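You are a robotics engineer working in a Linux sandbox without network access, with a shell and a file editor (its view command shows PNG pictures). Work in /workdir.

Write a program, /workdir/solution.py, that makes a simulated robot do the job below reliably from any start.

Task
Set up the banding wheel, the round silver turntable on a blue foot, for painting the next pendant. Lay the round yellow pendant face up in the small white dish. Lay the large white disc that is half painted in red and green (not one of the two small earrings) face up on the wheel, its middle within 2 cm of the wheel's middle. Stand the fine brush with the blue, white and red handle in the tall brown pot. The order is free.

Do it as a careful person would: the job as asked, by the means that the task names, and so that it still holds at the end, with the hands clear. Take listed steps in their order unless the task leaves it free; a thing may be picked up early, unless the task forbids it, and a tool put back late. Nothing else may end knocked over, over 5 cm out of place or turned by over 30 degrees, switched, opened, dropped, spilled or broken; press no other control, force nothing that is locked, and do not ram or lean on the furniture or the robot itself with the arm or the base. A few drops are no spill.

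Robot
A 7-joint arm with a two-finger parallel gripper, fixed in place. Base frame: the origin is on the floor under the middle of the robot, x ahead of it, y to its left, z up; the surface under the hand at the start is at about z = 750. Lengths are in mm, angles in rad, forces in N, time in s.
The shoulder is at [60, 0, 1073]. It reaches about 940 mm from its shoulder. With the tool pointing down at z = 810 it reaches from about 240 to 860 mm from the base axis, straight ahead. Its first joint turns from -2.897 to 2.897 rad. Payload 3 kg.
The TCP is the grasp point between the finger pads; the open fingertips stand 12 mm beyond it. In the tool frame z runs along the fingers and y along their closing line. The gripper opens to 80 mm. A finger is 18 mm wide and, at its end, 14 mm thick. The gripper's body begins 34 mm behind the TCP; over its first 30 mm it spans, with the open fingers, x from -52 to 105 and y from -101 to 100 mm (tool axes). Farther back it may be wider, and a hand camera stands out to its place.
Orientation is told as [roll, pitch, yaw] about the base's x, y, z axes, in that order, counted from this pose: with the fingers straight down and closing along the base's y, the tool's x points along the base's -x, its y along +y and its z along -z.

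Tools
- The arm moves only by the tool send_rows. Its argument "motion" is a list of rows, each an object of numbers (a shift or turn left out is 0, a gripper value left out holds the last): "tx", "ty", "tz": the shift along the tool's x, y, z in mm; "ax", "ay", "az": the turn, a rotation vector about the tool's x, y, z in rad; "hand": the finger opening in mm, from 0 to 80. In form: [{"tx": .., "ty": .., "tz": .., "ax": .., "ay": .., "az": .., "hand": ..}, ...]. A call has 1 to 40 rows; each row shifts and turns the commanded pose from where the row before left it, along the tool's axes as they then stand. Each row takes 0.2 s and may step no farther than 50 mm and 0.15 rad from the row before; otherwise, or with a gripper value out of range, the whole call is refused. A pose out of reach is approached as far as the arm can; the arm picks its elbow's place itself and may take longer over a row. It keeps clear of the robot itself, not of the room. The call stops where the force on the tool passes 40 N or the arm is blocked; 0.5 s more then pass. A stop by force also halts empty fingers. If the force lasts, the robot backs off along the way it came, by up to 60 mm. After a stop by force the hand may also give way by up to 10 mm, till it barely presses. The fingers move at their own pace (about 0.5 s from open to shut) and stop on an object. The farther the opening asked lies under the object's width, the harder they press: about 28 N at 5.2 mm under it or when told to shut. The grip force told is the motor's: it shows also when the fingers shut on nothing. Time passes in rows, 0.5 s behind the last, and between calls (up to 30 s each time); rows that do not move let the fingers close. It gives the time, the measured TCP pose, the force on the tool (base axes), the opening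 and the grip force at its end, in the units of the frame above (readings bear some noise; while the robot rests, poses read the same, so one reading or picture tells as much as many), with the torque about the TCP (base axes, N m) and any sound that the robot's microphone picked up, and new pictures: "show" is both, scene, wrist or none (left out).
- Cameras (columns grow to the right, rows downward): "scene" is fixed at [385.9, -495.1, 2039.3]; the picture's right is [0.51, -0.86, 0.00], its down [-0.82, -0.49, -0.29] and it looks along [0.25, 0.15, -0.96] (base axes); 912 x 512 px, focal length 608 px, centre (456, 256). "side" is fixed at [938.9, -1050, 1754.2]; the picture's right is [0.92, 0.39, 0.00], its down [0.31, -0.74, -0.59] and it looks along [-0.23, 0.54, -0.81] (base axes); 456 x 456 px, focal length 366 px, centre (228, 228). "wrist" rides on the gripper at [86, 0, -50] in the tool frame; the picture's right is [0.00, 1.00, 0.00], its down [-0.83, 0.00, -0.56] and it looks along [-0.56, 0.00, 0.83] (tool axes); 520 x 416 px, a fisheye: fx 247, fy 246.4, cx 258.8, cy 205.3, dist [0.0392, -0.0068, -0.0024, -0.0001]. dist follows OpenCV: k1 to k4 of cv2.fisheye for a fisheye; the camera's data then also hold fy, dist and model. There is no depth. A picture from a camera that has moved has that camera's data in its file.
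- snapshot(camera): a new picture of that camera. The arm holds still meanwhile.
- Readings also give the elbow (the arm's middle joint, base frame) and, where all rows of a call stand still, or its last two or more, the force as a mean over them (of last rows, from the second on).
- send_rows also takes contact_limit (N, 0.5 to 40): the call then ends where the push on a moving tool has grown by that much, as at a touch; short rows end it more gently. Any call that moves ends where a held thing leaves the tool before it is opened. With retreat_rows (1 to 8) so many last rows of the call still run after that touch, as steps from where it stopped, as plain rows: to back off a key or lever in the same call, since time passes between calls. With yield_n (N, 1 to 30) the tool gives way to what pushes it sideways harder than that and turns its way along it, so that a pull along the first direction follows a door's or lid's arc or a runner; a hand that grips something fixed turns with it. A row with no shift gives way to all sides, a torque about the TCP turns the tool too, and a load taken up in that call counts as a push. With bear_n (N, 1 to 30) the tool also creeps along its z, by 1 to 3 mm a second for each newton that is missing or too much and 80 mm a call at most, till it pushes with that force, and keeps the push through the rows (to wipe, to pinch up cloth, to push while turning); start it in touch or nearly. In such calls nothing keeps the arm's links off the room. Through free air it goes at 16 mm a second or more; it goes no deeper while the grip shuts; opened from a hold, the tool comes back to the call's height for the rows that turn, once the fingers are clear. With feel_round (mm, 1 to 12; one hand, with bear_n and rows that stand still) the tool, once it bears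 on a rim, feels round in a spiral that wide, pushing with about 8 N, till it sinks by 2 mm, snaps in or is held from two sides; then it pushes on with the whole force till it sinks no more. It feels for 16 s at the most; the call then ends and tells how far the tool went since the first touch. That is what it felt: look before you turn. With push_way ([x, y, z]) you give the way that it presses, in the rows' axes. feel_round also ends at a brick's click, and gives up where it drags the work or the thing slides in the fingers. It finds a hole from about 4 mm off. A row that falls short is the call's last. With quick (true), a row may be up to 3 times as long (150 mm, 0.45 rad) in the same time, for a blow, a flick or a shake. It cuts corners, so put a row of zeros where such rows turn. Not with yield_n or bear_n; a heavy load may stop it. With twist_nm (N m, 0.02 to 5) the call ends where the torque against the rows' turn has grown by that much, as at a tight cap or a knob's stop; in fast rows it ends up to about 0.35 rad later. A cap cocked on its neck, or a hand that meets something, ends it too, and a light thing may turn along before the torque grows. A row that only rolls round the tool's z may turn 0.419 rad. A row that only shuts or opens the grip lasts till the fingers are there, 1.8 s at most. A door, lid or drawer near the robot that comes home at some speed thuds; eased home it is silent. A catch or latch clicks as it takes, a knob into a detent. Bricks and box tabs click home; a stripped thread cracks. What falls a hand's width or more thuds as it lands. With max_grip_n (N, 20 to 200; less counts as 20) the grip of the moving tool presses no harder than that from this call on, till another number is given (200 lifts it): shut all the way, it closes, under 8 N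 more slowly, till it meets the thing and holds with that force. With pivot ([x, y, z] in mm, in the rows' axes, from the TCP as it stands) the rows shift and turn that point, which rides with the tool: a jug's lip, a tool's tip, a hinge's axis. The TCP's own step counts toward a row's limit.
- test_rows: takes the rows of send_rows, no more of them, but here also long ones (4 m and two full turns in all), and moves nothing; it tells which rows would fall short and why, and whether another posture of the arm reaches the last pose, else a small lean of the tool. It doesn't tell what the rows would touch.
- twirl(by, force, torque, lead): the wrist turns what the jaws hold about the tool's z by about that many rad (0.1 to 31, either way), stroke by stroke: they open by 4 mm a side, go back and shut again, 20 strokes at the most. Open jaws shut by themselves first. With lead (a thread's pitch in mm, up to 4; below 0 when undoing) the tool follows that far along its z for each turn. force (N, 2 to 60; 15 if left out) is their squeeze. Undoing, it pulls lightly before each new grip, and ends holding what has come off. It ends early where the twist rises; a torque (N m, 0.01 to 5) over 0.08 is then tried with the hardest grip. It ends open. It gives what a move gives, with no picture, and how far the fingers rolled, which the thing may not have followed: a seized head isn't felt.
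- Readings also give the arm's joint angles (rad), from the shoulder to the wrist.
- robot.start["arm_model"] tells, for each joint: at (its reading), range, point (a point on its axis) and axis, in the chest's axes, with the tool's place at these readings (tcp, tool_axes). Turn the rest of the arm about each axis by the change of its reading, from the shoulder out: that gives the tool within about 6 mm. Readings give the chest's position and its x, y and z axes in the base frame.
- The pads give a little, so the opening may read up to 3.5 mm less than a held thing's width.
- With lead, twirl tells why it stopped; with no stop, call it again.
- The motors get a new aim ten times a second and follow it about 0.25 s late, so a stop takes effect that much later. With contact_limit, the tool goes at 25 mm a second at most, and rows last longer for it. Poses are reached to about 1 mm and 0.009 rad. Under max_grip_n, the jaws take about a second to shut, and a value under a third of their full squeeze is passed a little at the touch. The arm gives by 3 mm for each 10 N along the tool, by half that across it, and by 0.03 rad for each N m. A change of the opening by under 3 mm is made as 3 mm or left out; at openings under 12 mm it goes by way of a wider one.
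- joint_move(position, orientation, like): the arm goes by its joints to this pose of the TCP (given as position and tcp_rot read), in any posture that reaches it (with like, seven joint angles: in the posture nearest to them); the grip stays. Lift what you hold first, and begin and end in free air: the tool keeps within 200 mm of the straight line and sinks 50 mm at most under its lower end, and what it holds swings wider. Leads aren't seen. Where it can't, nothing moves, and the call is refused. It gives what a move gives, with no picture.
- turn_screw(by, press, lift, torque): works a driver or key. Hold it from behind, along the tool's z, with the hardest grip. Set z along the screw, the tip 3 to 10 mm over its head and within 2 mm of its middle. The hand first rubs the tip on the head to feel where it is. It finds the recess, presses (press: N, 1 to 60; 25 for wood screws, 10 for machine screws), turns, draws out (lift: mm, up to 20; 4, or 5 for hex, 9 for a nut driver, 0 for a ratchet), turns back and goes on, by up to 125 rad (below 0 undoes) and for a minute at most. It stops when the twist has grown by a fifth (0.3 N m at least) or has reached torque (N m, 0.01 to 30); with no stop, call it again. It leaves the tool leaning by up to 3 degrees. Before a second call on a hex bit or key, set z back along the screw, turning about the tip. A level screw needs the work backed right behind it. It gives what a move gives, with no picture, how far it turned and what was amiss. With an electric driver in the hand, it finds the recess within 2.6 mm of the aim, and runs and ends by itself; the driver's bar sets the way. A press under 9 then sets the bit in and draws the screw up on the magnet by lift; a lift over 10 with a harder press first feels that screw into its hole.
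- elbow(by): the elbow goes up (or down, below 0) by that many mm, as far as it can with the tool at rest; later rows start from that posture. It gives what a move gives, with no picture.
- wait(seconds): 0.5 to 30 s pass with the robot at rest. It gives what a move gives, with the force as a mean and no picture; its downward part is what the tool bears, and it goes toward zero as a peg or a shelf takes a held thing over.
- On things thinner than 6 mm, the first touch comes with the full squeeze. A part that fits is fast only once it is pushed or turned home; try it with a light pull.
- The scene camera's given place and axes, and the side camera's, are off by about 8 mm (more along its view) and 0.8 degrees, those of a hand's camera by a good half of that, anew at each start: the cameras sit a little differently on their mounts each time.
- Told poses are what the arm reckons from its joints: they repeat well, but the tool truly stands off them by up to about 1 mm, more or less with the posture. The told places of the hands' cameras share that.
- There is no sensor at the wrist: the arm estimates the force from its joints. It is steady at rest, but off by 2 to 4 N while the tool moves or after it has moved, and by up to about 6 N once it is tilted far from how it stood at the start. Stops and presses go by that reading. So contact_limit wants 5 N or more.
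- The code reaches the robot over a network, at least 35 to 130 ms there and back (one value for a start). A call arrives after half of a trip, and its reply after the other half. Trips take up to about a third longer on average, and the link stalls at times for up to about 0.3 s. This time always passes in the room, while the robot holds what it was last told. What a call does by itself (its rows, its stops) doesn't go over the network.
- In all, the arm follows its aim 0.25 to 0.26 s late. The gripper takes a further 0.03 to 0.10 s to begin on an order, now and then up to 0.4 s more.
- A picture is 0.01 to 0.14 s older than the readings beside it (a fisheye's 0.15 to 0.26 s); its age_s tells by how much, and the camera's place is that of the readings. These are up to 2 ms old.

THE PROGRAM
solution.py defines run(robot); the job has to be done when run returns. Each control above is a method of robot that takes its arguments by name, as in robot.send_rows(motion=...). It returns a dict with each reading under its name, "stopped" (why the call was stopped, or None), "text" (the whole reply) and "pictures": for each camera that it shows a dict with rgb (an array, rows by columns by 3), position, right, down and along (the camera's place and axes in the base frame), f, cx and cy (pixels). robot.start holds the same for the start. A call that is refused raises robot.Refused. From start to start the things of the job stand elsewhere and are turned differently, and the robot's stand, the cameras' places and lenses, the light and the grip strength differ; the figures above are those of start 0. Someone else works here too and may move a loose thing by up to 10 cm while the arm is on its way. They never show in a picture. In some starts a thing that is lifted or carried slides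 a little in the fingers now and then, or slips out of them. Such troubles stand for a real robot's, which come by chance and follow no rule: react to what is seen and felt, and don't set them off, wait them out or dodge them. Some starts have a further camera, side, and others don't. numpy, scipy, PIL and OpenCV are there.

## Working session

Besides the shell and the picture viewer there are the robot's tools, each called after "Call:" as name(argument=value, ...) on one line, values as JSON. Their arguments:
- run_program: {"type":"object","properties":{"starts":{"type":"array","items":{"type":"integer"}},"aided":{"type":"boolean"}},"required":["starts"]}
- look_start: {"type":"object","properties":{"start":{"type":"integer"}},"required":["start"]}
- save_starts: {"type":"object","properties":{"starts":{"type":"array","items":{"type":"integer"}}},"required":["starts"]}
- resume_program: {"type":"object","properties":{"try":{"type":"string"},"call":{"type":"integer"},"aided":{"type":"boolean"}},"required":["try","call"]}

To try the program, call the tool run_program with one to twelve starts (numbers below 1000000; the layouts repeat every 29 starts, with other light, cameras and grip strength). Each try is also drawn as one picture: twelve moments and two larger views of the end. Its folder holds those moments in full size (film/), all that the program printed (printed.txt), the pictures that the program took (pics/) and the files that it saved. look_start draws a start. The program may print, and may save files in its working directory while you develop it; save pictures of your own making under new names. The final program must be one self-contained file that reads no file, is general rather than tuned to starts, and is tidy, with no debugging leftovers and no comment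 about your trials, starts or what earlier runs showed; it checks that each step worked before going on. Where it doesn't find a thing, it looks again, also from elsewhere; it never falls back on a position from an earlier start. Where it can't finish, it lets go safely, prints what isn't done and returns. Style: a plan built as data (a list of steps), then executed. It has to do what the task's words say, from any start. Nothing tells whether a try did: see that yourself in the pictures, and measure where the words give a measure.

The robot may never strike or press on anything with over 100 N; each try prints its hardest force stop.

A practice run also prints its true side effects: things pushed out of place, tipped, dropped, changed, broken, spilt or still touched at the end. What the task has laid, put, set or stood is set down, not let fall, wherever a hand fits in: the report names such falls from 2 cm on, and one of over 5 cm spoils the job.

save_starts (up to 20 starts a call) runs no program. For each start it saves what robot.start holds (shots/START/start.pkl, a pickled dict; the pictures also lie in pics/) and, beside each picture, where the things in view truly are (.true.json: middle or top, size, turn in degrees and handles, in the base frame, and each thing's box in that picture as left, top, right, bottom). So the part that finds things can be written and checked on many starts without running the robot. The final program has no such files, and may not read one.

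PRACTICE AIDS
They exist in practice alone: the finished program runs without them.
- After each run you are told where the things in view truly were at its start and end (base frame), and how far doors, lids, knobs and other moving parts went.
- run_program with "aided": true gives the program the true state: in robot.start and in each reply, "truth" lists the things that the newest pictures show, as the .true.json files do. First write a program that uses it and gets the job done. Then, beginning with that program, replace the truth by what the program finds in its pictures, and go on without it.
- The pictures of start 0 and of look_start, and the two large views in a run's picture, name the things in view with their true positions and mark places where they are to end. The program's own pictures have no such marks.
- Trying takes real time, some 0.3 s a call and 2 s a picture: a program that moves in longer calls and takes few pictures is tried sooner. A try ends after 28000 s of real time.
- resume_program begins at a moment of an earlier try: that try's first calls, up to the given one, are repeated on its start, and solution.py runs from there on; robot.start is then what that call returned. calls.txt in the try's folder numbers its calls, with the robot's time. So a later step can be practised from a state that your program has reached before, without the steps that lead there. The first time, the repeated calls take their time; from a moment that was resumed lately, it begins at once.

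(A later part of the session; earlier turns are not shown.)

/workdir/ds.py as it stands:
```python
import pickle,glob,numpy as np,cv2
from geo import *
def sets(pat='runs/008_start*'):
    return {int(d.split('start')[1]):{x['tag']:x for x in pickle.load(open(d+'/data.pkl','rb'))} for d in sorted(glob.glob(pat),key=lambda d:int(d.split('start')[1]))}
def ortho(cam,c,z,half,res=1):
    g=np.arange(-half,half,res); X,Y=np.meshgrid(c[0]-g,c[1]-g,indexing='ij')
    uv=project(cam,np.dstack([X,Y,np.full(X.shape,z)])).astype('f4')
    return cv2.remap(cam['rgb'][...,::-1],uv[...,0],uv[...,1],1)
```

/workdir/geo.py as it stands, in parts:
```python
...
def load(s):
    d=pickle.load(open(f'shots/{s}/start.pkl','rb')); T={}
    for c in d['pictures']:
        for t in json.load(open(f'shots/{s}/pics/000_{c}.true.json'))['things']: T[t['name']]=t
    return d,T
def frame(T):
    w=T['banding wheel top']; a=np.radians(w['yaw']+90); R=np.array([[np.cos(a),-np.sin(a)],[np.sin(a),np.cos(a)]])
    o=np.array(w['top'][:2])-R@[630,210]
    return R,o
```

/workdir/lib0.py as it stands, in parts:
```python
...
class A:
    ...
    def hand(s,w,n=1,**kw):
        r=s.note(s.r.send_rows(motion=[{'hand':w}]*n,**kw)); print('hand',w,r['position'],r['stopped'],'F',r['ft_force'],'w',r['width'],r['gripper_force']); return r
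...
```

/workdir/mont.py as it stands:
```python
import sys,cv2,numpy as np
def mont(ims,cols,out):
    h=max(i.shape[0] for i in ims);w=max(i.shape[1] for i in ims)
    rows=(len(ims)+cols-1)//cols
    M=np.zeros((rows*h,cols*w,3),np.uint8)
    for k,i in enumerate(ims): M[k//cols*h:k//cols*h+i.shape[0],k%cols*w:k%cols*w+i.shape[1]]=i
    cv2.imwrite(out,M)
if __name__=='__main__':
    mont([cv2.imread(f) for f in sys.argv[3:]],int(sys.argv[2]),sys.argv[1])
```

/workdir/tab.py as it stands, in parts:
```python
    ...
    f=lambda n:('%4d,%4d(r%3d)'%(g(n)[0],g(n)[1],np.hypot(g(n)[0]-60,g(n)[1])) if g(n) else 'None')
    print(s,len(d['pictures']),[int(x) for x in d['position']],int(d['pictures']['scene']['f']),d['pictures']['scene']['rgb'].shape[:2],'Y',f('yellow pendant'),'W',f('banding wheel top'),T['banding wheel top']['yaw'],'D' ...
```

View /workdir/v/a.png

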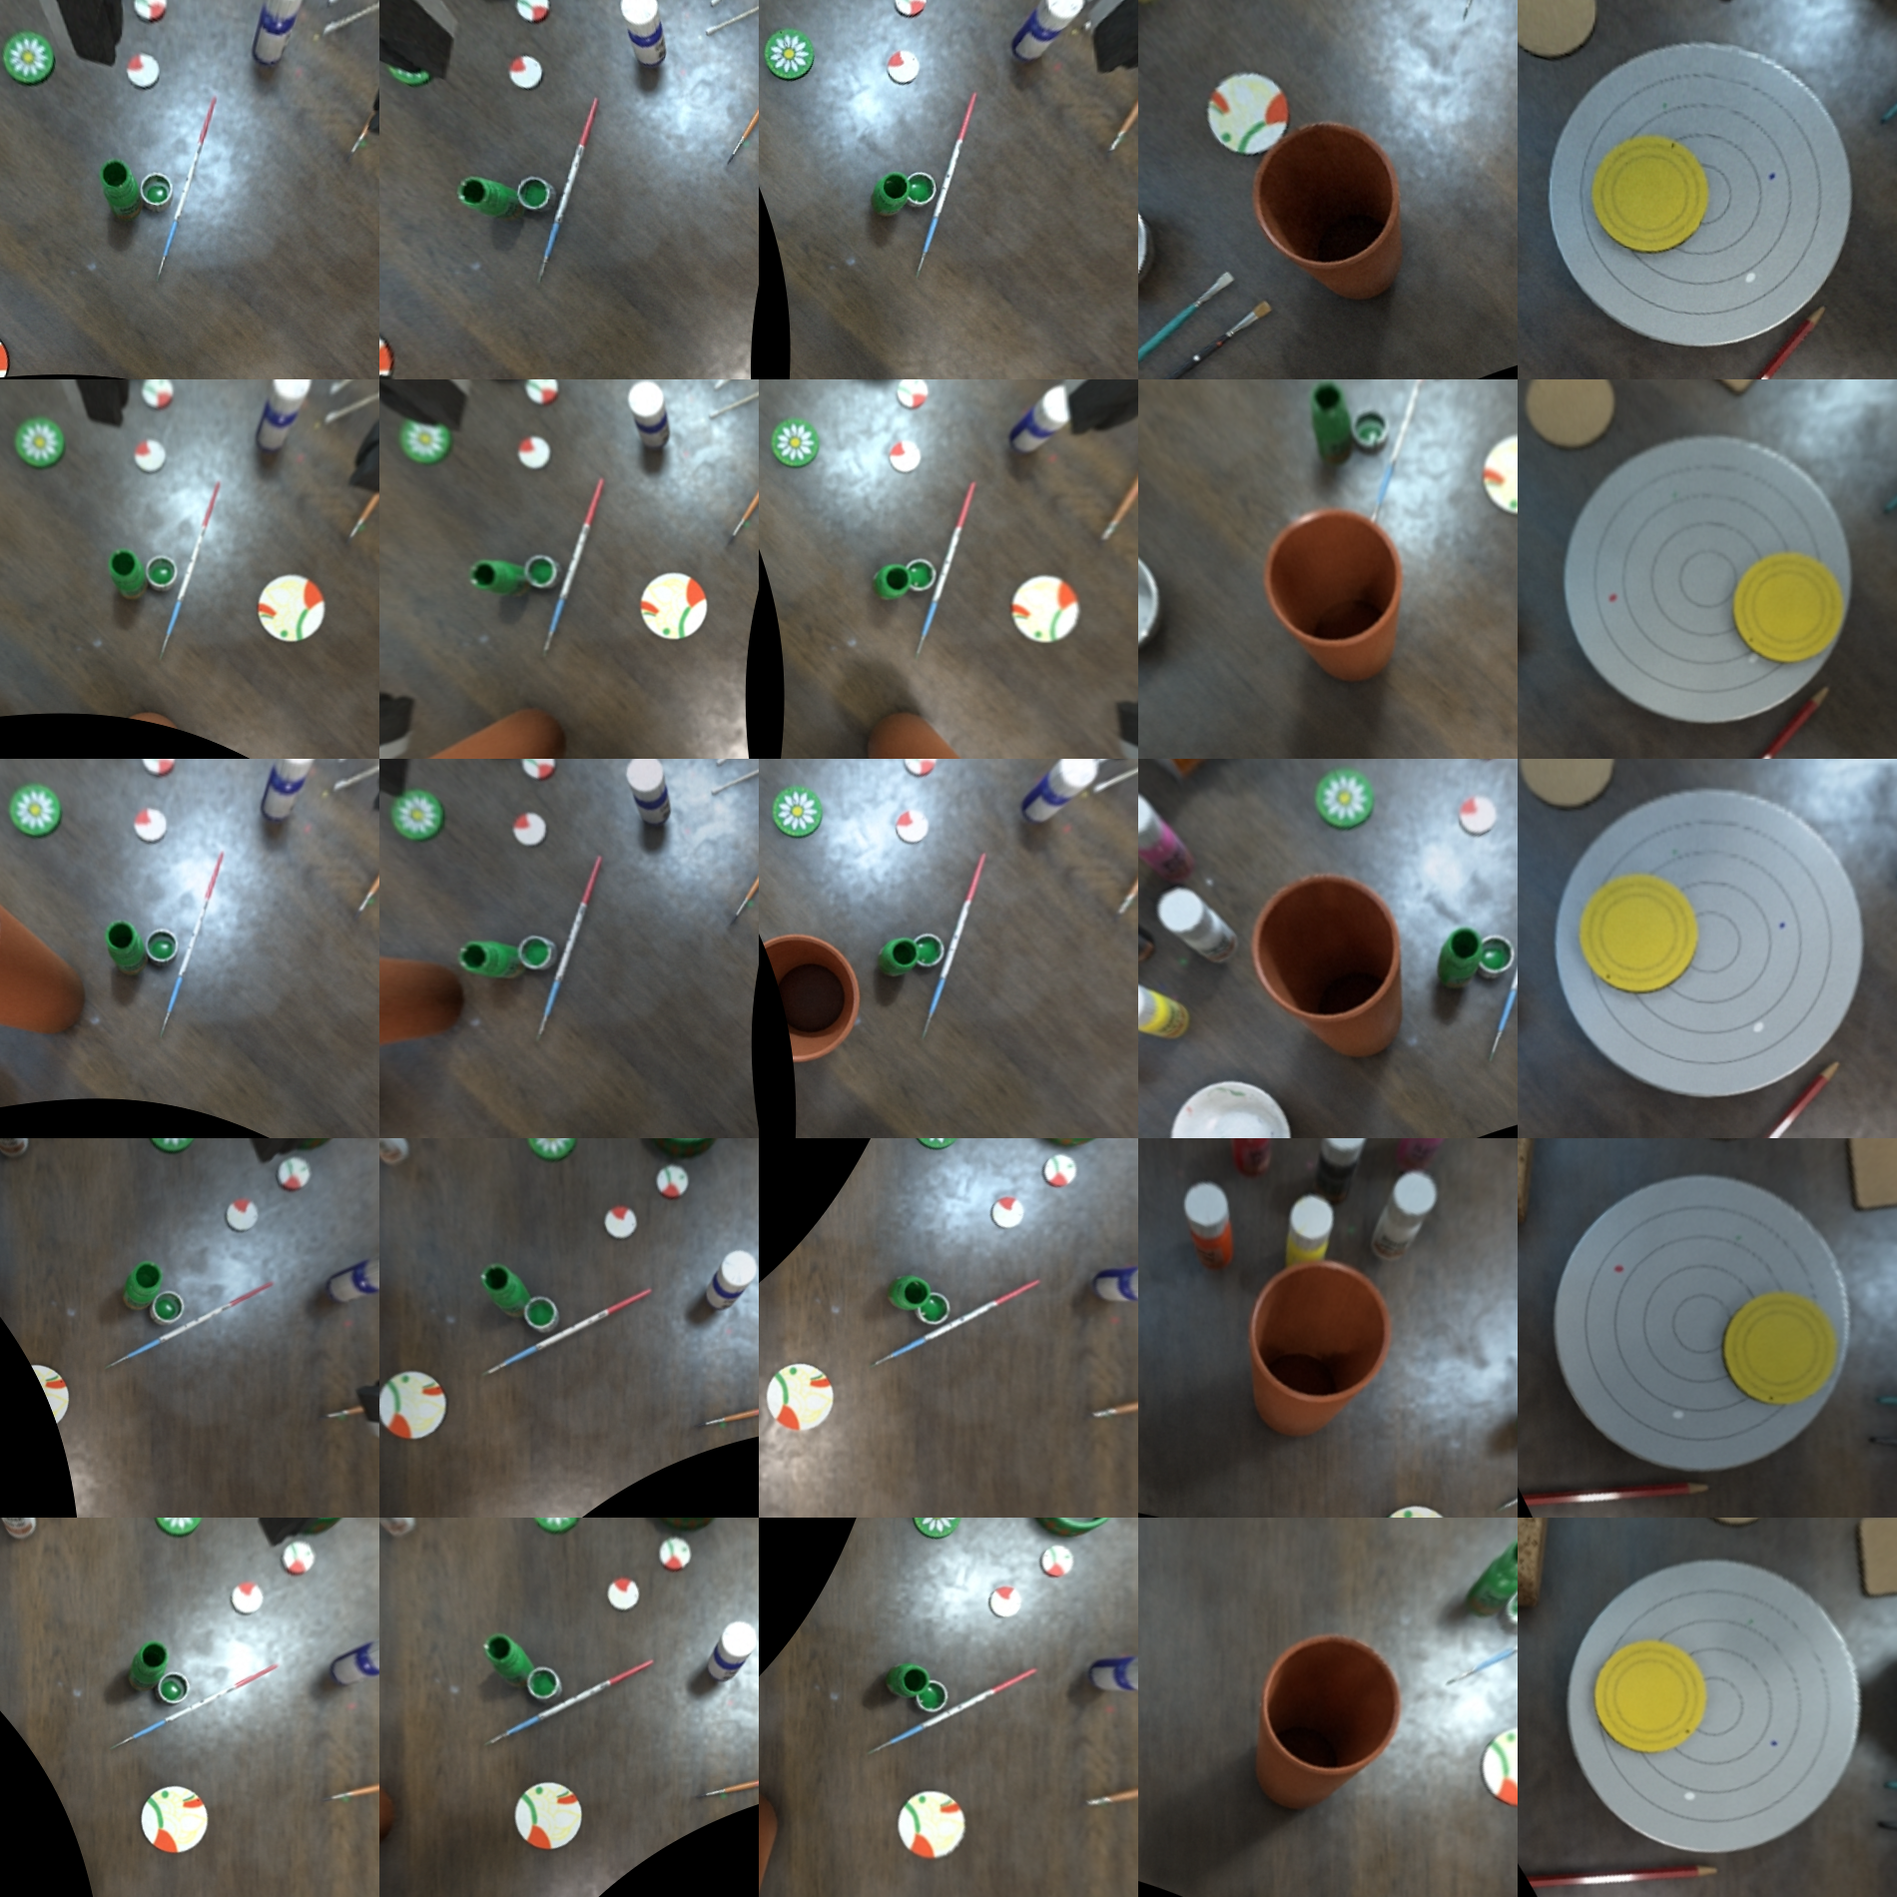

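```bash
cd /workdir; mkdir -p src; cat > src/a_head.py <<'E'
"""Sets up the banding wheel for the next pendant.

The yellow pendant goes into the white dish, the half-painted disc onto the middle of the wheel, and the
fine brush, bristles up, into the brown pot. Lengths are in mm, angles in rad, positions in the base frame.
"""
from dataclasses import dataclass
from functools import cached_property
from typing import Callable

import cv2
import numpy as np
from scipy.optimize import least_squares
from scipy.spatial.transform import Rotation

TABLE = 750.0
SHOULDER = np.array([60.0, 0.0, 1073.0])
UP = np.array([0.0, 0.0, 1.0])


# ---------------------------------------------------------------------------------------------- geometry

def heading(angle):
    """Level unit vector(s) at that angle from the base's x."""
    angle = np.asarray(angle, float)
    return np.stack([np.cos(angle), np.sin(angle), np.zeros_like(angle)], -1)


def angle_of(vector):
    return float(np.arctan2(vector[1], vector[0]))


def wrap(angle, low=-np.pi):
    return (angle - low) % (2 * np.pi) + low


def at_height(point, z):
    return np.array([point[0], point[1], z], float)


def apart(a, b):
    """Level distance between two points."""
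    return float(np.hypot(a[0] - b[0], a[1] - b[1]))


def bearing(point):
    """Direction of a point as seen from the shoulder."""
    return angle_of(point - SHOULDER)


E
cat > src/b_vision.py <<'E'
# ----------------------------------------------------------------------------------------------- pictures

class View:
    """A picture with its camera. A wrist picture also knows the tool, which hides part of it."""

    def __init__(self, picture, tool=None, opening=80.0, mount_error=np.zeros(6)):
        self.picture, self.tool, self.opening = picture, tool, opening
        self.origin = np.array(picture["position"], float)
        self.axes = np.array([picture["right"], picture["down"], picture["along"]], float).T
        if tool is not None:
            self.origin = self.origin + tool.axes @ mount_error[:3]
            self.axes = Rotation.from_rotvec(tool.axes @ mount_error[3:]).as_matrix() @ self.axes
        self.focus = np.array([picture["f"], picture.get("fy", picture["f"])])
        self.centre = np.array([picture["cx"], picture["cy"]])
        self.fisheye = picture.get("model") == "fisheye"

    @cached_property
    def rgb(self):
        """The picture with its colour cast taken out and its middling grey at 100."""
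        rgb = self.picture["rgb"].astype(np.float32)
        plain = rgb[::4, ::4].reshape(-1, 3)
        return rgb * (100 / np.median(plain[plain.sum(1) > 45], 0))

    def bend(self, angle):
        return angle * np.polyval([*self.picture["dist"][::-1], 1.0], angle ** 2)

    def project(self, points):
        local = (points - self.origin) @ self.axes
        across, depth = local[..., :2], local[..., 2:]
        if not self.fisheye:
            return self.centre + self.focus * across / np.maximum(depth, 1.0)
        off = np.linalg.norm(across, axis=-1, keepdims=True) + 1e-9
        return self.centre + self.focus * self.bend(np.minimum(np.arctan2(off, depth), 1.5)) * across / off

    def on_level(self, pixels, z):
        """Where the rays through these pixels meet the level z."""
        across = (pixels - self.centre) / self.focus
        if self.fisheye:
            off = np.linalg.norm(across, axis=-1, keepdims=True) + 1e-9
            angles = np.linspace(0, 1.4, 300)
            across = across / off * np.tan(np.interp(off, self.bend(angles), angles))
        rays = across @ self.axes[:, :2].T + self.axes[:, 2]
        return self.origin + rays * (z - self.origin[2]) / rays[..., 2:]

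    def sample(self, points, image=None):
        pixels = self.project(points).astype(np.float32)
        grid = pixels.reshape(-1, pixels.shape[-2], 2)
        values = cv2.remap(self.rgb if image is None else image, grid, None, cv2.INTER_LINEAR,
                           borderMode=cv2.BORDER_REPLICATE)
        return values.reshape(points.shape[:-1] + values.shape[2:])

    def sees(self, points):
        """Which points lie in the picture and are not hidden by the hand."""
        pixels = self.project(points)
        seen = ((pixels > 2) & (pixels < np.array(self.picture["rgb"].shape[1::-1]) - 3)).all(-1)
        if self.tool is None:
            return seen
        seen &= np.linalg.norm((pixels - self.centre) / self.focus, axis=-1) < 1.08
        eye = self.tool.to_tool(self.origin)
        rays = self.tool.to_tool(points) - eye
        for x in (10.0, -10.0):
            crossing = eye + rays * (x - eye[0]) / np.minimum(rays[..., :1], -1e-3)
            y, z = np.abs(crossing[..., 1]), crossing[..., 2]
            seen &= ~((z < 15) & (y > self.opening / 2 - 2) & (y < self.opening / 2 + 32) | (z < -22))
        return seen


def level_grid(centre, half, step):
    """A square of points on the level of centre, indexed [x, y]."""
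    offsets = np.arange(-half, half + step / 2, step)
    return centre + np.stack([*np.meshgrid(offsets, offsets, indexing="ij"), np.zeros((len(offsets),) * 2)], -1)


def tint(rgb, strong, weak):
    """By what share the weakest of the strong channels stands over the strongest of the weak ones."""
    return (rgb[..., strong].min(-1) - rgb[..., weak].max(-1)) / (rgb.max(-1) + 25)


def red(rgb):
    return tint(rgb, [0], [1, 2])


def green(rgb):
    return tint(rgb, [1], [0, 2])


def blue(rgb):
    return tint(rgb, [2], [0])


def yellow(rgb):
    return tint(rgb, [0, 1], [2])


def light(rgb):
    return 0.5 * np.log((rgb.max(-1) + 25) / 125)


def colourful(rgb):
    return (rgb.max(-1) - rgb.min(-1)) / (rgb.max(-1) + 25)


# ------------------------------------------------------------------------------------------- round things

@dataclass(frozen=True)
class Round:
    """A round thing: its size, what sets it off against its ground, and a test of the colours on its top."""
    name: str
    radius: float
    height: float
    stands_out: Callable
    looks_right: Callable
    wall: float = 0.0
    foot_radius: float = 0.0


def is_wheel(rgb, ring):
    return np.mean((colourful(rgb[ring > 0.5]) < 0.35) & (light(rgb[ring > 0.5]) > 0)) > 0.6


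def is_dish(rgb, ring):
    wall = rgb[ring > 0.75]
    return np.mean((colourful(wall) < 0.3) & (light(wall) > 0.08)) > 0.6


def is_pot(rgb, ring):
    wall = rgb[ring > 0.8]
    return (np.median(red(wall)) > 0.17 and np.median(yellow(wall)) > 0.02
            and np.percentile(light(rgb), 15) < -0.1)


def is_pendant(rgb, ring):
    return np.mean((yellow(rgb) > 0.38) & (np.abs(tint(rgb, [0], [1])) < 0.25)) > 0.7


def is_disc(rgb, ring):
    white = np.median(rgb.reshape(-1, 3), 0)
    paint = rgb * (200 / white)
    return (0.04 < np.mean(red(paint) > 0.2) < 0.3 and 0.015 < np.mean(green(paint) > 0.05) < 0.3
            and colourful(white) < 0.3 and light(white) > 0.1)


WHEEL = Round("banding wheel", 75.0, 54.0, light, is_wheel)
DISH = Round("white dish", 44.0, 26.0, light, is_dish)
POT = Round("brown pot", 36.0, 95.0, red, is_pot, wall=95.0, foot_radius=33.0)
PENDANT = Round("yellow pendant", 28.0, 3.0, yellow, is_pendant)
DISC = Round("half-painted disc", 33.0, 3.0, light, is_disc)
AROUND = heading(np.linspace(0, 2 * np.pi, 72, endpoint=False))


@dataclass
class Sighting:
    """Where a thing was seen: the middle of its top (or of the brush), and how well the picture fitted."""
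    centre: np.ndarray
    quality: float
    edge: np.ndarray = None
    along: np.ndarray = None


def outline(view, thing, centre):
    """The thing's silhouette, drawn on the level of its top: one point for each direction AROUND."""
    rim = centre + thing.radius * AROUND
    if not thing.wall:
        return rim
    drop = view.origin[2] - centre[2]
    foot = centre - thing.wall * UP + thing.foot_radius * AROUND
    foot = view.origin + (foot - view.origin) * drop / (drop + thing.wall)
    return np.where((((foot - rim) * AROUND).sum(1) > 0)[:, None], foot, rim)


def fit_round(view, thing, centre):
    """Fits the thing's silhouette to the edges in the picture, starting from centre."""
    blur = max(1.0, np.linalg.norm(centre - view.origin) / view.focus[0])
    swell = 0.0
    for reach in (8.0, 5.0, 3.0):
        offsets = np.arange(-reach - 2 * blur, reach + 2 * blur, blur / 3)
        line = outline(view, thing, centre)
        points = line[:, None] + AROUND[:, None] * (offsets + swell)[:, None]
        profile = cv2.GaussianBlur(thing.stands_out(view.sample(points)), (7, 1), 1.2)
        fall = profile[:, :-6] - profile[:, 6:]
        place = offsets[3:-3][fall.argmax(1)] + swell
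        seen = view.sees(points[:, [0, -1]]).all(1)
        sharp = seen & (fall.max(1) > 0.05)
        if sharp.sum() < 20:
            return None
        model = np.c_[AROUND[:, :2], np.ones(len(AROUND))]
        shift = least_squares(lambda s: model[sharp] @ s - place[sharp], [0, 0, swell], loss="cauchy",
                              f_scale=0.6 * blur).x
        centre, swell = centre + [shift[0], shift[1], 0], shift[2]
    fits = sharp & (np.abs(model @ shift - place) < 0.5 + 0.7 * blur)
    rings = np.sqrt(np.linspace(0.02, 0.85, 14))
    top = centre + AROUND[:, None] * (rings * (thing.radius + swell))[:, None]
    top_seen = view.sees(top)
    if (abs(swell) > 0.09 * thing.radius + 0.5 * blur or fits.sum() < max(26, 0.6 * seen.sum())
            or not thing.looks_right(view.sample(top)[top_seen], np.broadcast_to(rings, top.shape[:2])[top_seen])):
        return None
    quality = fits.mean() - abs(swell) / thing.radius
    return Sighting(centre, quality, edge=view.project((line + AROUND * place[:, None])[fits]))


def find_round(view, thing, around, half):
    """All sightings of the thing within half of around, which lies on the level of its top; the best first."""
    step = 2.0 if half < 250 else 3.0
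    grid = level_grid(around, half + thing.radius, step)
    score = cv2.GaussianBlur(thing.stands_out(view.sample(grid)), (0, 0), 0.7)
    score[~view.sees(grid)] = np.nan
    pad = int(thing.radius / step) + 6
    score = np.pad(score, pad, constant_values=np.nan)

    def shifted(offset):
        i, j = pad + np.rint(offset[:2] / step).astype(int)
        return score[i:i + grid.shape[0], j:j + grid.shape[1]]

    gap = 3 + 0.04 * thing.radius
    votes = sum(np.nan_to_num(np.clip(shifted(way * (thing.radius - gap)) - shifted(way * (thing.radius + gap)),
                                      -0.05, 0.12)) for way in AROUND[::2]) / (36 * 0.12)
    peaks = np.argwhere((votes == cv2.dilate(votes, np.ones((9, 9)))) & (votes > 0.3))
    peaks = sorted(map(tuple, peaks), key=lambda peak: -votes[peak])[:12]
    found = [fit_round(view, thing, grid[peak]) for peak in peaks]
    return sorted(filter(None, found), key=lambda sighting: -sighting.quality)


def fit_mount(views, edges, centre):
    """The wrist camera's mounting error that makes the wheel's edge one and the same circle in all views."""
    def misfit(unknown):
        middle = centre + [*unknown[6:], 0]
        off = [np.linalg.norm(View(view.picture, view.tool, mount_error=unknown[:6]).on_level(edge, centre[2])
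                              - middle, axis=1) - WHEEL.radius for view, edge in zip(views, edges)]
        return np.concatenate([*off, unknown[:3] / 10, unknown[3:6] / 0.01])

    fit = least_squares(misfit, np.zeros(8), loss="soft_l1", x_scale=[1, 1, 1, 0.01, 0.01, 0.01, 1, 1])
    return fit.x[:6], centre + [*fit.x[6:], 0], float(np.sqrt(np.mean(fit.fun[:-6] ** 2)))


E
cat > src/c_pose.py <<'E'
@dataclass(frozen=True)
class Pose:
    """A pose of the tool. At yaw 0 the camera is on the robot's side of the hand; tilt above 0 raises it."""
    point: np.ndarray
    yaw: float
    tilt: float = 0.0
    roll: float = 0.0

    @cached_property
    def axes(self):
        return Rotation.from_euler("ZYX", [self.yaw, np.pi + self.tilt, self.roll]).as_matrix()

    def to_base(self, points):
        return self.point + np.asarray(points) @ self.axes.T

    def to_tool(self, points):
        return (points - self.point) @ self.axes

    def shifted(self, shift):
        return Pose(self.point + shift, self.yaw, self.tilt, self.roll)

    def raised_to(self, z):
        return self.shifted(UP * (z - self.point[2]))

    @staticmethod
    def from_axes(point, axes):
        yaw, tilt, roll = Rotation.from_matrix(np.diag([-1.0, 1.0, -1.0]) @ axes).as_euler("ZYX")
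        return Pose(np.array(point, float), -yaw, tilt, roll)


E
cat > mk.sh <<'E'
cat src/a_head.py src/c_pose.py src/b_vision.py $(ls src/[d-y]_*.py 2>/dev/null) > core.py
E
sh mk.sh; cat > t1.py <<'E'
from ds import sets
from core import *
import core,time
S=sets()
def V(d,m=np.zeros(6)):
    P=Pose.from_axes(*d['pose']); assert np.allclose(P.axes,d['pose'][1],atol=1e-6)
    return View(d['cam'],P,d['width'],m)
def tr(d,n,z): t=d['truth'][n]; return at_height(t.get('centre',t.get('top')),z)
if __name__=='__main__':
  for s,d in S.items():
    w=tr(d['wheel0'],'banding wheel top',804)
    vs=[V(d[f'wheel{i}']) for i in range(3)]
    f=[find_round(v,WHEEL,w,60) for v in vs]
    if not all(f): print(s,'no wheel',f); continue
    m,c,rms=fit_mount(vs,[x[0].edge for x in f],w)
    out=f'{s} m {np.round(m[:3],1)} {np.round(m[3:]*1000)} rms {rms:.2f} w {np.round(c-w,1)[:2]}'
    for tag,th,n,z in (('wheel1',PENDANT,'yellow pendant',807),('dish',DISH,'mixing dish',776),('pot',POT,'brush pot',845),('disc',DISC,'half-painted pendant',753),('disc_low',DISC,'half-painted pendant',753)):
        v=V(d[tag],m);t=tr(d[tag],n,z); g=find_round(v,th,t+[20,-30,0],130)
        out+=f' | {len(g)} '+(f'{np.round(g[0].centre-t,1)[:2]} {np.mean(np.linalg.norm(v.on_level(g[0].edge,z)-g[0].centre,axis=1))-th.radius:.1f} q{g[0].quality:.2f}' if g else '')
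    print(out)
E
time python3 t1.py
```

```text
0 m [-4.   1.7  5.7] [ 3. -9.  0.] rms 0.33 w [ 0.8 -0.7] | 12 [ 0.2 -0.8] 0.6 q0.98 | 12 [-0.3 -1.1] -0.0 q1.00 | 1 [ 0.5 -0.6] 6.6 q0.94 | 1 [-0.  -1.8] 0.4 q0.99 | 1 [ 0.2 -0.6] 0.3 q0.69
1 m [-1.5 -1.7  2.1] [ 3. -6.  1.] rms 0.34 w [-1.1  0.9] | 12 [-1.7  0.1] 0.5 q0.98 | 12 [-1.4 -0.7] -0.2 q0.99 | 1 [-1.6 -0.6] 6.1 q0.96 | 11 [-0.1  1.9] 0.5 q0.98 | 11 [-1.7  0.9] 0.1 q1.00
2 m [1.3 1.  3.5] [0. 6. 0.] rms 0.29 w [0.  0.3] | 12 [-0.  -0.4] 0.4 q0.99 | 12 [-0.4 -0.9] 0.1 q1.00 | 1 [-1.1 -0.2] 7.2 q0.90 | 1 [-1.2  0.3] 0.3 q0.99 | 1 [-3.5 -0.5] -0.4 q0.88
3 m [-2.5  1.9 -6.8] [ 3.  5. -0.] rms 0.33 w [0.  0.6] | 12 [-1.4  1.2] 0.5 q0.98 | 12 [ 0.1 -0.6] 0.1 q1.00 | 1 [-1.   0.1] 6.8 q0.84 | 1 [-0.3 -0.7] 0.3 q0.99 | 1 [-0.1  0.6] 0.0 q0.86
5 m [ 2.8  2.3 -6.1] [2. 3. 0.] rms 0.20 w [1.  0.3] | 12 [0.7 0.3] 0.4 q0.98 | 12 [ 0.7 -0.7] 0.1 q1.00 | 1 [ 0.8 -0.8] 7.9 q0.86 | 12 [0.1 0.5] 0.4 q0.99 | 11 [1.6 0.3] 0.5 q0.98
7 m [1.3 0.1 5.1] [ 8. -9. -0.] rms 0.25 w [ 0.7 -2.2] | 12 [ 0.4 -2.6] 0.5 q0.98 | 12 [-0.4 -3.3] -0.1 q1.00 | 1 [-3.1 -1.7] 7.4 q0.81 | 11 [-0.7 -2.9] 0.3 q0.99 | 1 [-0.2 -2. ] 0.3 q0.99
9 m [-1.3 -4.7 -2.7] [1. 1. 1.] rms 0.26 w [-0.4 -1.6] | 12 [-0.9 -1.6] 0.3 q0.99 | 12 [-1.7 -1.2] 0.1 q1.00 | 1 [-1.7 -0.6] 7.1 q0.86 | 11 [-1.8 -1.7] 0.3 q0.99 | 1 [-1.4 -1. ] 0.2 q0.99
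11 m [3.8 4.  1.3] [ 2. -7. -1.] rms 0.40 w [-0.5 -0.8] | 12 [-1.5 -0.3] 0.4 q0.99 | 1 [-1.2 -0.5] -0.0 q1.00 | 1 [-2.2  0.5] 6.4 q0.91 | 10 [-0.4 -0.5] 0.5 q0.99 | 1 [-0.8  0.2] 0.2 q0.99
12 m [-2.7 -7.1 -3.2] [  5. -10.   0.] rms 0.29 w [0.2 0.5] | 12 [0.1 1. ] 0.4 q0.98 | 12 [-0.2 -0.4] -0.2 q1.00 | 1 [-0.7  0.8] 6.7 q0.87 | 12 [-0.4  0.2] 0.3 q0.99 | 12 [-0.9  0.2] 0.1 q1.00
16 m [ 5.9  1.8 -3.1] [ 1. -6.  2.] rms 0.30 w [0.3 0.1] | 12 [0.  0.1] 0.5 q0.98 | 12 [-1.   0.3] -0.1 q1.00 | 2 [-1.   2.3] 6.8 q0.98 | 1 [-0.1 -0. ] 0.2 q0.96 | 2 [0.1 0.9] 0.0 q0.83
17 m [ 4.   3.9 -3.5] [-7.  4.  0.] rms 0.24 w [0.7 0. ] | 12 [ 0.2 -0.6] 0.4 q0.99 | 12 [-0.4 -0.4] -0.1 q1.00 | 1 [-0.5 -0.1] 7.8 q0.88 | 2 [0. 0.] 0.3 q0.99 | 5 [0.4 0.1] 0.6 q0.98
26 m [-1.5  6.   5.1] [-4.  1. -1.] rms 0.33 w [0.  0.1] | 12 [-1.   0.3] 0.2 q0.99 | 12 [-1.1 -0.1] -0.3 q0.99 | 1 [ 0.1 -0.5] 18.3 q0.89 | 11 [-0.1 -0.1] 0.3 q0.99 | 1 [ 0.9 -0.1] 0.3 q0.99
real	0m6.280s
user	0m6.173s
sys	0m0.188s
```

```bash
cd /workdir; python3 - <<'E'
import re
s=open('src/b_vision.py').read()
s=s.replace('''    peaks = np.argwhere((votes == cv2.dilate(votes, np.ones((9, 9)))) & (votes > 0.3))
    peaks = sorted(map(tuple, peaks), key=lambda peak: -votes[peak])[:12]
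    found = [fit_round(view, thing, grid[peak]) for peak in peaks]
''','''    votes = cv2.GaussianBlur(votes, (0, 0), 1.0)
    found = []
    for _ in range(12):
        peak = np.unravel_index(votes.argmax(), votes.shape)
        if votes[peak] < 0.25:
            break
        found.append(fit_round(view, thing, grid[peak]))
        votes[np.linalg.norm(grid - grid[peak], axis=-1) < 0.7 * thing.radius] = 0
''')
s=s.replace('''        shift = least_squares(lambda s: model[sharp] @ s - place[sharp], [0, 0, swell], loss="cauchy",
                              f_scale=0.6 * blur).x''','''        shift = least_squares(lambda s: [*(model[sharp] @ s - place[sharp]), *[0.15 * s[2]] * 20],
                              [0, 0, swell], loss="cauchy", f_scale=0.6 * blur).x''')
open('src/b_vision.py','w').write(s)
E
sh mk.sh; cat > t2.py <<'E'
from t1 import *
from mont import mont
M={}
for s,d in S.items():
    w=tr(d['wheel0'],'banding wheel top',804)
    vs=[V(d[f'wheel{i}']) for i in range(3)]
    M[s]=fit_mount(vs,[find_round(v,WHEEL,w,60)[0].edge for v in vs],w)[0]
if __name__=='__main__':
    ims=[];acc=[]
    for s,d in S.items():
        t=d['brush1']['truth']['fine paint brush'];a=np.radians(t['yaw']);u=heading(a);n=heading(a+np.pi/2)
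        P=at_height(t['centre'],753)+np.arange(-110,110,.2)[None,:,None]*u+np.arange(-8,8,.2)[:,None,None]*n
        ims.append(V(d['brush1'],M[s]).sample(P)[...,::-1].clip(0,255).astype('u1'))
    im=np.vstack(ims[:7])
    for x in range(-100,101,10): cv2.line(im,((x+110)*5,0),((x+110)*5,12),(0,255,255)); cv2.putText(im,str(x),((x+110)*5,24),0,.4,(0,255,255))
    cv2.imwrite('v/a.png',im)
E
python3 t2.py; cat > t3.py <<'E'
from geo import load
from core import *
import time,sys
N={WHEEL:('banding wheel top',804),PENDANT:('yellow pendant',807),DISH:('mixing dish',776),POT:('brush pot',845),DISC:('half-painted pendant',753)}
for s in range(40):
    d,T=load(s); out=str(s)
    for c in ('scene',):
        v=View(d['pictures'][c]); 
        for th,(n,z) in N.items():
            t=at_height(T[n].get('centre',T[n].get('top')),z)
            g=find_round(v,th,np.array([550,50,z]),750)
            out+=' | '+th.name[-5:]+' '+' '.join(f'{apart(x.centre,t):.0f}(q{x.quality:.2f})' for x in g)
    print(out)
E
time python3 t3.py
```

```text
0 | wheel 6(q1.00) | ndant 6(q0.99) |  dish 7(q0.98) | n pot 9(q0.77) |  disc 9(q0.98)
1 | wheel 21(q0.99) | ndant 21(q0.99) |  dish 17(q0.98) | n pot 15(q0.91) |  disc 15(q0.98)
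2 | wheel 18(q1.00) | ndant 18(q0.99) |  dish 18(q0.98) | n pot 16(q0.91) |  disc 18(q0.98)
3 | wheel 12(q1.00) | ndant 11(q0.97) 11(q0.97) |  dish 9(q0.97) | n pot 7(q0.89) 7(q0.88) |  disc 9(q0.97)
4 | wheel 14(q1.00) 324(q0.51) | ndant 16(q0.99) |  dish 18(q0.98) | n pot 17(q0.83) 19(q0.77) |  disc 20(q0.98)
5 | wheel 23(q0.99) | ndant 23(q0.98) |  dish 19(q0.99) | n pot 17(q0.74) 15(q0.68) |  disc 20(q0.99)
6 | wheel 20(q0.99) | ndant 20(q0.98) |  dish 17(q0.97) | n pot 15(q0.65) |  disc 20(q0.97)
7 | wheel 20(q1.00) | ndant 20(q0.99) |  dish 18(q0.98) | n pot 13(q0.71) 10(q0.58) |  disc 16(q0.98)
8 | wheel 6(q0.99) | ndant 6(q1.00) |  dish 5(q0.98) | n pot 5(q0.83) |  disc 1(q0.97)
9 | wheel 13(q1.00) 348(q0.60) | ndant 14(q0.98) 14(q0.98) |  dish 13(q0.98) | n pot 10(q0.71) |  disc 13(q0.98)
10 | wheel 20(q1.00) | ndant 22(q0.93) 22(q0.87) 22(q0.85) |  dish  | n pot 16(q0.77) 14(q0.67) |  disc 13(q0.97)
11 | wheel 8(q0.99) | ndant 7(q0.98) |  dish 4(q0.99) | n pot 6(q0.63) |  disc 3(q0.99)
12 | wheel 18(q0.99) | ndant 18(q1.00) |  dish 18(q0.99) | n pot 19(q0.83) 16(q0.75) |  disc 18(q0.99)
13 | wheel 14(q1.00) | ndant 14(q0.99) |  dish 13(q0.98) | n pot 12(q0.80) |  disc 14(q0.97)
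14 | wheel 11(q0.99) | ndant 11(q0.99) |  dish 9(q0.98) | n pot 9(q0.81) 7(q0.74) |  disc 7(q0.98)
15 | wheel 23(q0.98) | ndant 23(q1.00) |  dish 19(q1.00) | n pot 12(q0.74) |  disc 17(q0.99)
16 | wheel 12(q0.98) 895(q0.61) | ndant 12(q1.00) 12(q1.00) 12(q0.99) |  dish 9(q0.95) 697(q0.60) | n pot 5(q0.62) 6(q0.60) |  disc 7(q0.95)
17 | wheel 36(q0.98) | ndant 37(q0.99) |  dish 33(q0.99) | n pot 34(q0.70) 33(q0.67) |  disc 31(q1.00)
18 | wheel 7(q1.00) | ndant 7(q0.99) |  dish 6(q0.99) | n pot 9(q0.75) |  disc 6(q0.99)
19 | wheel 12(q1.00) | ndant 12(q0.98) |  dish 13(q0.99) | n pot 13(q0.77) |  disc 15(q0.98)
20 | wheel 17(q0.97) | ndant 16(q0.98) 16(q0.98) |  dish 12(q0.96) | n pot 12(q0.66) |  disc 13(q0.95)
21 | wheel 11(q0.99) | ndant 11(q0.98) |  dish 9(q0.98) | n pot 8(q0.85) |  disc 8(q0.98)
22 | wheel 17(q0.99) | ndant 17(q1.00) |  dish 10(q0.98) | n pot 7(q0.84) |  disc 7(q0.98)
23 | wheel 13(q0.99) | ndant 12(q0.99) |  dish 9(q0.99) | n pot 7(q0.68) |  disc 5(q0.98)
24 | wheel 15(q1.00) | ndant 16(q1.00) |  dish 15(q0.99) | n pot 15(q0.92) |  disc 14(q0.98)
25 | wheel 11(q0.99) | ndant 10(q0.98) |  dish 11(q0.98) | n pot 15(q0.71) |  disc 14(q0.98)
26 | wheel 11(q0.99) | ndant 11(q0.97) |  dish 8(q0.98) | n pot 9(q0.87) 9(q0.85) |  disc 8(q0.97)
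27 | wheel 6(q0.99) | ndant 6(q0.99) |  dish 5(q0.97) | n pot 9(q0.84) |  disc 7(q0.98)
28 | wheel 8(q0.99) | ndant 8(q0.98) |  dish 6(q0.98) | n pot 7(q0.67) |  disc 3(q0.98)
29 | wheel 7(q0.99) | ndant 7(q0.99) |  dish 6(q0.98) | n pot 9(q0.75) 9(q0.75) |  disc 6(q0.97)
30 | wheel 20(q0.99) | ndant 20(q1.00) |  dish 18(q0.96) | n pot 21(q0.74) |  disc 18(q0.96)
31 | wheel 16(q0.99) | ndant 16(q0.99) |  dish 18(q0.96) | n pot 19(q0.75) |  disc 19(q0.95)
32 | wheel 23(q1.00) 649(q0.32) | ndant 22(q0.99) |  dish 19(q0.99) | n pot 16(q0.74) |  disc 16(q0.99)
33 | wheel 26(q0.97) | ndant 27(q0.98) 27(q0.98) 27(q0.98) |  dish 26(q0.98) | n pot 24(q0.74) 24(q0.74) |  disc 27(q0.97)
34 | wheel 9(q1.00) | ndant 9(q0.99) 9(q0.99) 9(q0.99) 9(q0.99) |  dish  | n pot 9(q0.87) 9(q0.85) |  disc 
35 | wheel 17(q0.99) | ndant 17(q1.00) |  dish 21(q1.00) | n pot 21(q0.76) |  disc 21(q1.00)
36 | wheel 28(q0.99) | ndant 29(q0.97) |  dish 24(q0.98) | n pot 23(q0.75) |  disc 23(q0.97)
37 | wheel 7(q1.00) | ndant 7(q0.97) |  dish 6(q0.99) | n pot 9(q0.65) |  disc 6(q0.99)
38 | wheel 7(q1.00) | ndant 7(q0.99) |  dish 8(q0.98) | n pot 6(q0.88) |  disc 8(q0.97)
39 | wheel 26(q1.00) | ndant 27(q0.99) |  dish 24(q0.99) | n pot 22(q0.74) |  disc 26(q0.98)
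real	0m41.065s
user	0m40.397s
sys	0m1.132s
```

View /workdir/v/a.png

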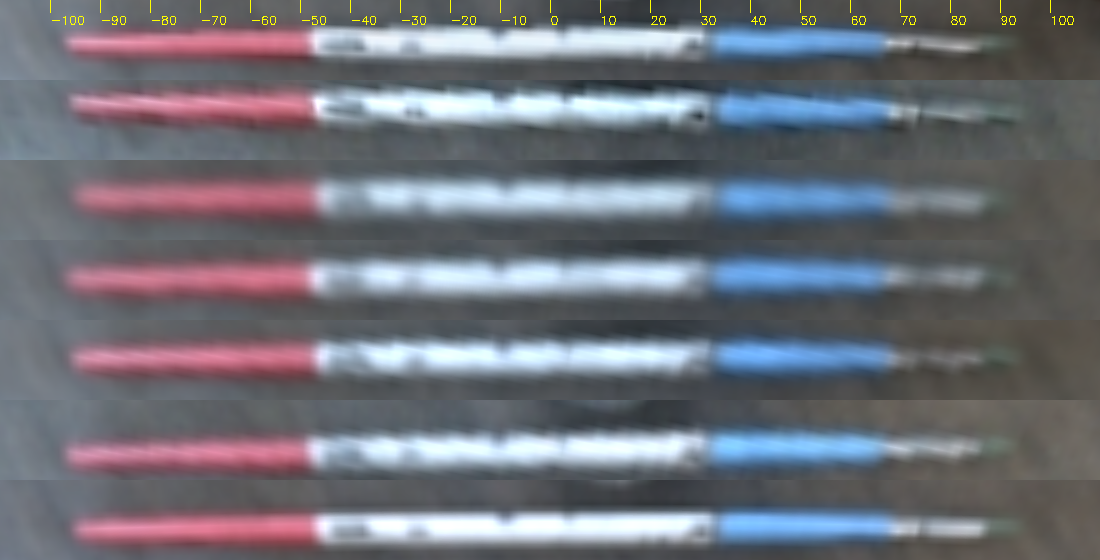

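```bash
cd /workdir; cat > src/d_brush.py <<'E'
# ---------------------------------------------------------------------------------------------- the brush

@dataclass(frozen=True)
class Rod:
    """The brush. Places on it are counted from its middle toward the bristles."""
    name: str = "fine brush"
    half_length: float = 95.0
    radius: float = 2.5
    height: float = 2.5


BRUSH = Rod()
RED_BAND, WHITE_BAND, BLUE_BAND = (red, -95, -47), (light, -47, 32), (blue, 32, 67)


def band_ridge(view, band, centre, along):
    """Follows a band of the brush: how well it shows, how far it lies to the left, and at which place."""
    colour, first, last = band
    places, across = np.arange(first + 3, last - 2, 1.0), np.arange(-12, 12.1, 0.5)
    points = centre + places[:, None, None] * along + across[:, None] * np.cross(UP, along)
    seen = view.sees(points[:, 24])
    if seen.sum() < 12:
        return None
    profile = np.median(colour(view.sample(points))[seen], 0)
    profile = np.convolve(profile, np.hanning(9) / 4, "same")
    ridge = profile[14:-14] - np.maximum(profile[4:-24], profile[24:-4])
    return ridge.max(), across[14:-14][ridge.argmax()], places[seen].mean()


def fit_brush(view, centre, along):
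    """Fits the brush's line to its red and blue bands, and its place on that line to their ends."""
    for _ in range(3):
        ridges = [band_ridge(view, band, centre, along) for band in (RED_BAND, BLUE_BAND)]
        if None in ridges:
            return None
        slope, side = np.polyfit([ridge[2] for ridge in ridges], [ridge[1] for ridge in ridges], 1)
        centre, along = centre + side * np.cross(UP, along), heading(angle_of(along) + slope)
        places = np.arange(-125, 100, 0.5)
        line = view.sample(centre + places[:, None] * along)
        shifts, match = np.arange(-20, 20, 0.5), 0
        for colour, first, last in (RED_BAND, BLUE_BAND):
            total = np.cumsum(colour(line))
            for end, sign in ((first, 1), (last, -1)):
                before, at, after = (np.interp(end + shifts + step, places, total) for step in (-8, 0, 8))
                match = match + sign * (after - 2 * at + before)
        centre = centre + shifts[match.argmax()] * along
    quality = min(ridge[0] for ridge in ridges)
    return Sighting(centre, quality, along=along) if quality > 0.045 else None


def find_brush(view, around, half):
    """All sightings of the lying brush within half of around; the best first."""
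    step = 1.5 if half < 250 else 2.0
    grid = level_grid(around, half + BRUSH.half_length, step)
    rgb, seen = view.sample(grid), view.sees(grid)
    wide = cv2.getStructuringElement(cv2.MORPH_ELLIPSE, (7, 7))
    thin = {colour: seen * np.minimum(cv2.morphologyEx(cv2.GaussianBlur(colour(rgb), (0, 0), 0.7),
                                                       cv2.MORPH_TOPHAT, wide), 0.15)
            for colour in (red, light, blue)}
    seeds = np.argwhere((thin[blue] > 0.04) & (thin[blue] == cv2.dilate(thin[blue], np.ones((2, 2)))))
    seeds = seeds[np.argsort(-thin[blue][tuple(seeds.T)])[:2500]]
    if not len(seeds):
        return []
    ways = heading(np.radians(np.arange(0, 360, 1.5)))
    seed_place = np.mean(BLUE_BAND[1:])

    def strength(colour, first, last):
        total = 0
        for place in np.linspace(first + 4, last - 4, 6):
            cells = (seeds[:, None] + ways[:, :2] * (place - seed_place) / step).astype(np.float32)
            total = total + cv2.remap(thin[colour], cells[..., 1], cells[..., 0], cv2.INTER_LINEAR)
        return total / 6

    score = np.minimum(strength(*RED_BAND), strength(*BLUE_BAND)) * (0.1 + strength(*WHITE_BAND))
    found = []
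    for _ in range(4):
        seed, way = np.unravel_index(score.argmax(), score.shape)
        found.append(fit_brush(view, grid[tuple(seeds[seed])] - seed_place * ways[way], ways[way]))
        score[np.linalg.norm(seeds - seeds[seed], axis=1) * step < 30] = 0
    return sorted(filter(None, found), key=lambda sighting: -sighting.quality)


def brush_lies_there(view, brush):
    """Whether the bands that a close view shows lie where they were."""
    ridges = [band_ridge(view, band, brush.centre, brush.along) for band in (RED_BAND, WHITE_BAND, BLUE_BAND)]
    return any(ridge and ridge[0] > 0.08 and abs(ridge[1]) < 3.5 for ridge in ridges)


E
cat > src/e_clutter.py <<'E'
# ------------------------------------------------------------------------------------------------ clutter

class Clutter:
    """Where something stands on the table: at the points through which no view sees bare table."""

    def __init__(self, views, without):
        self.views = views
        self.masks = [self.covered(view, without) for view in views]

    @staticmethod
    def covered(view, without):
        rgb = cv2.GaussianBlur(view.rgb, (0, 0), 1.0)
        r, g, b = np.moveaxis(rgb, -1, 0) / (rgb.max(-1) + 25)
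        crack = cv2.morphologyEx(light(rgb), cv2.MORPH_BLACKHAT, np.ones((13, 13)))
        mask = (np.abs(g - (r + b) / 2) > 0.06) | (np.abs(r - b) > 0.3) | (light(rgb) > 0.2) | (crack > 0.17)
        mask = cv2.morphologyEx(mask.astype(np.uint8), cv2.MORPH_CLOSE, np.ones((5, 5)))
        cv2.fillConvexPoly(mask, cv2.convexHull(np.rint(view.project(without)).astype(np.int32)), 0)
        return mask.astype(np.float32)

    def at(self, points):
        """1 where a point is taken or was not seen, 0 where it is free."""
        return np.min([np.where(view.sees(points), view.sample(points, mask), 1.0)
                       for view, mask in zip(self.views, self.masks)], 0)


E
sh mk.sh; cat > t4.py <<'E'
from t2 import *
from geo import load
def err(g,t):
    if not g: return 'none'
    u=heading(np.radians(t['yaw']));e=g[0].centre-at_height(t['centre'],752.5)
    return f"{e@u:.1f},{e@np.cross(UP,u):.1f},{np.degrees(wrap(angle_of(g[0].along)-np.radians(t['yaw']))):.1f} q{g[0].quality:.2f} "+str([f'{apart(x.centre,t["centre"]):.0f} q{x.quality:.2f}' for x in g[1:] if apart(x.centre,g[0].centre)>10] or '')
ims=[]
for s,d in S.items():
    t=d['brush1']['truth']['fine paint brush'];c=at_height(t['centre'],752.5)
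    vs=[V(d[f'brush{i}'],M[s]) for i in range(3)]
    print(s,' | '.join(err(find_brush(v,c+[20,20,0],130),t) for v in vs))
    b=find_brush(vs[1],c,130)[0]
    wo=np.array([b.centre+a*b.along+k*np.cross(UP,b.along) for a in(-99,99) for k in(-6,6)])
    C=Clutter(vs,wo); G=level_grid(at_height(c,752),250,1.4)
    im=vs[1].sample(G)[...,::-1].clip(0,255)*.8
    im[...,2]+=C.at(G)*90; im[...,0]+=C.at(G+[0,0,25])*120
    ims.append(im.clip(0,255).astype('u1')[::-1,::-1])
mont(ims,4,'v/a.png')
o=[]
for s in range(40):
    d,T=load(s);t=T['fine paint brush']
    o.append(f'{s}: '+err(find_brush(View(d['pictures']['scene']),np.array([600,0,752.5]),600),t))
print(' | '.join(o))
E
time python3 t4.py
```

```text
0 -1.3,-0.2,-0.2 q0.22 ['125 q0.08'] | -0.8,0.4,-0.1 q0.30  | -2.3,-0.5,0.0 q0.27 ['126 q0.20']
1 1.0,-1.4,0.5 q0.25 ['125 q0.05'] | -0.3,-2.5,0.5 q0.26 ['130 q0.17'] | -0.4,-2.3,0.3 q0.29 ['121 q0.23']
2 1.0,-0.0,0.0 q0.32 ['118 q0.10'] | 0.1,-0.7,0.0 q0.23  | -119.1,15.7,164.2 q0.20 ['1 q0.20', '1 q0.20']
3 -1.4,-2.0,-0.5 q0.35 ['120 q0.08'] | -1.0,-0.8,-0.2 q0.22 ['116 q0.05'] | 0.5,-1.5,0.0 q0.20 ['119 q0.19']
5 -0.2,-1.4,-0.2 q0.29 ['118 q0.07'] | 0.0,-0.8,-0.2 q0.24 ['117 q0.13'] | -0.2,-1.2,0.2 q0.21 ['122 q0.19']
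7 -0.8,2.1,-0.8 q0.26 ['122 q0.09'] | -1.2,1.8,-0.5 q0.24 ['117 q0.09'] | 0.5,1.8,-0.5 q0.21 ['123 q0.19']
9 -0.1,2.0,-0.2 q0.39 ['120 q0.11'] | 0.5,1.1,0.0 q0.27  | -1.4,1.1,0.0 q0.24 ['124 q0.22']
11 -0.8,1.7,-0.5 q0.36 ['124 q0.14'] | -0.9,-1.4,-0.2 q0.26 ['128 q0.11'] | -0.5,1.6,0.0 q0.24 ['122 q0.19']
12 0.4,-0.8,-0.2 q0.30  | 0.1,-2.7,0.0 q0.23 ['118 q0.16'] | 0.6,-1.0,0.2 q0.26 ['119 q0.21']
16 0.7,-0.5,-0.5 q0.31 ['118 q0.08'] | 0.4,-0.9,-0.5 q0.26 ['124 q0.10'] | 0.0,0.5,-0.5 q0.24 ['122 q0.19']
17 -0.2,-0.0,-0.2 q0.37 ['121 q0.13'] | 0.0,-0.5,0.0 q0.24 ['117 q0.15'] | -122.4,17.2,163.7 q0.19 ['0 q0.18', '1 q0.18', '1 q0.17']
26 -0.6,1.0,-0.3 q0.31  | -0.6,-3.1,0.2 q0.26 ['115 q0.06'] | 0.2,-0.4,-0.3 q0.29 ['120 q0.23']
0: 6.6,-7.0,0.2 q0.12  | 1: -189.0,-248.0,-20.0 q0.07  | 2: -0.4,17.1,0.0 q0.12 ['389 q0.10', '219 q0.07'] | 3: -375.7,118.2,46.0 q0.08  | 4: -297.4,92.1,78.0 q0.13 ['20 q0.11', '20 q0.10', '212 q0.09'] | 5: -387.1,101.7,48.0 q0.11 ['334 q0.11', '17 q0.09'] | 6: 322.5,-86.3,-27.0 q0.09 ['348 q0.08'] | 7: -12.9,-10.1,-0.8 q0.13 ['397 q0.11', '207 q0.05'] | 8: 0.8,-0.3,-0.5 q0.07  | 9: none | 10: -367.0,113.2,47.3 q0.10 ['318 q0.09', '13 q0.05'] | 11: -2.2,-0.3,-0.2 q0.10  | 12: 6.0,16.2,-0.2 q0.13 ['212 q0.05'] | 13: -11.6,-5.6,0.2 q0.08 ['316 q0.08'] | 14: 7.0,2.1,0.2 q0.13 ['354 q0.09', '202 q0.06'] | 15: -6.1,-10.1,-0.5 q0.09 ['197 q0.06'] | 16: none | 17: -362.3,-6.2,83.0 q0.16 ['414 q0.11', '348 q0.08', '30 q0.06'] | 18: -360.7,95.1,48.0 q0.11 ['308 q0.08', '7 q0.08'] | 19: -363.4,121.5,47.0 q0.12 ['317 q0.11', '18 q0.10'] | 20: -361.7,110.9,47.3 q0.09 ['738 q0.08', '310 q0.07'] | 21: 7.1,-2.7,0.2 q0.13 ['375 q0.12', '197 q0.07'] | 22: 725.6,-661.1,92.3 q0.06 ['985 q0.05'] | 23: 667.2,-228.3,164.5 q0.12 ['6 q0.08', '6 q0.07'] | 24: 11.7,7.2,0.2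 q0.14 ['374 q0.13', '202 q0.07'] | 25: 10.8,11.2,-1.1 q0.15 ['280 q0.05'] | 26: 707.2,-701.7,-79.0 q0.06 ['984 q0.05', '989 q0.05', '7 q0.05'] | 27: 5.4,-4.2,0.2 q0.08 ['375 q0.05'] | 28: -2.9,-0.3,-0.7 q0.08  | 29: none | 30: -356.0,90.1,47.3 q0.05 ['18 q0.05'] | 31: -16.7,-12.2,0.0 q0.06 ['314 q0.05'] | 32: -13.8,-10.3,-0.5 q0.09 ['321 q0.07'] | 33: none | 34: -362.3,123.1,46.5 q0.08  | 35: 15.1,17.1,-0.2 q0.12 ['286 q0.09'] | 36: 20.4,5.2,0.5 q0.13 ['365 q0.10', '196 q0.09'] | 37: 0.1,-7.4,0.8 q0.09  | 38: -6.7,6.2,0.0 q0.08  | 39: -373.4,125.8,48.0 q0.11 ['327 q0.10']
real	0m15.511s
user	0m15.879s
sys	0m0.858s
```

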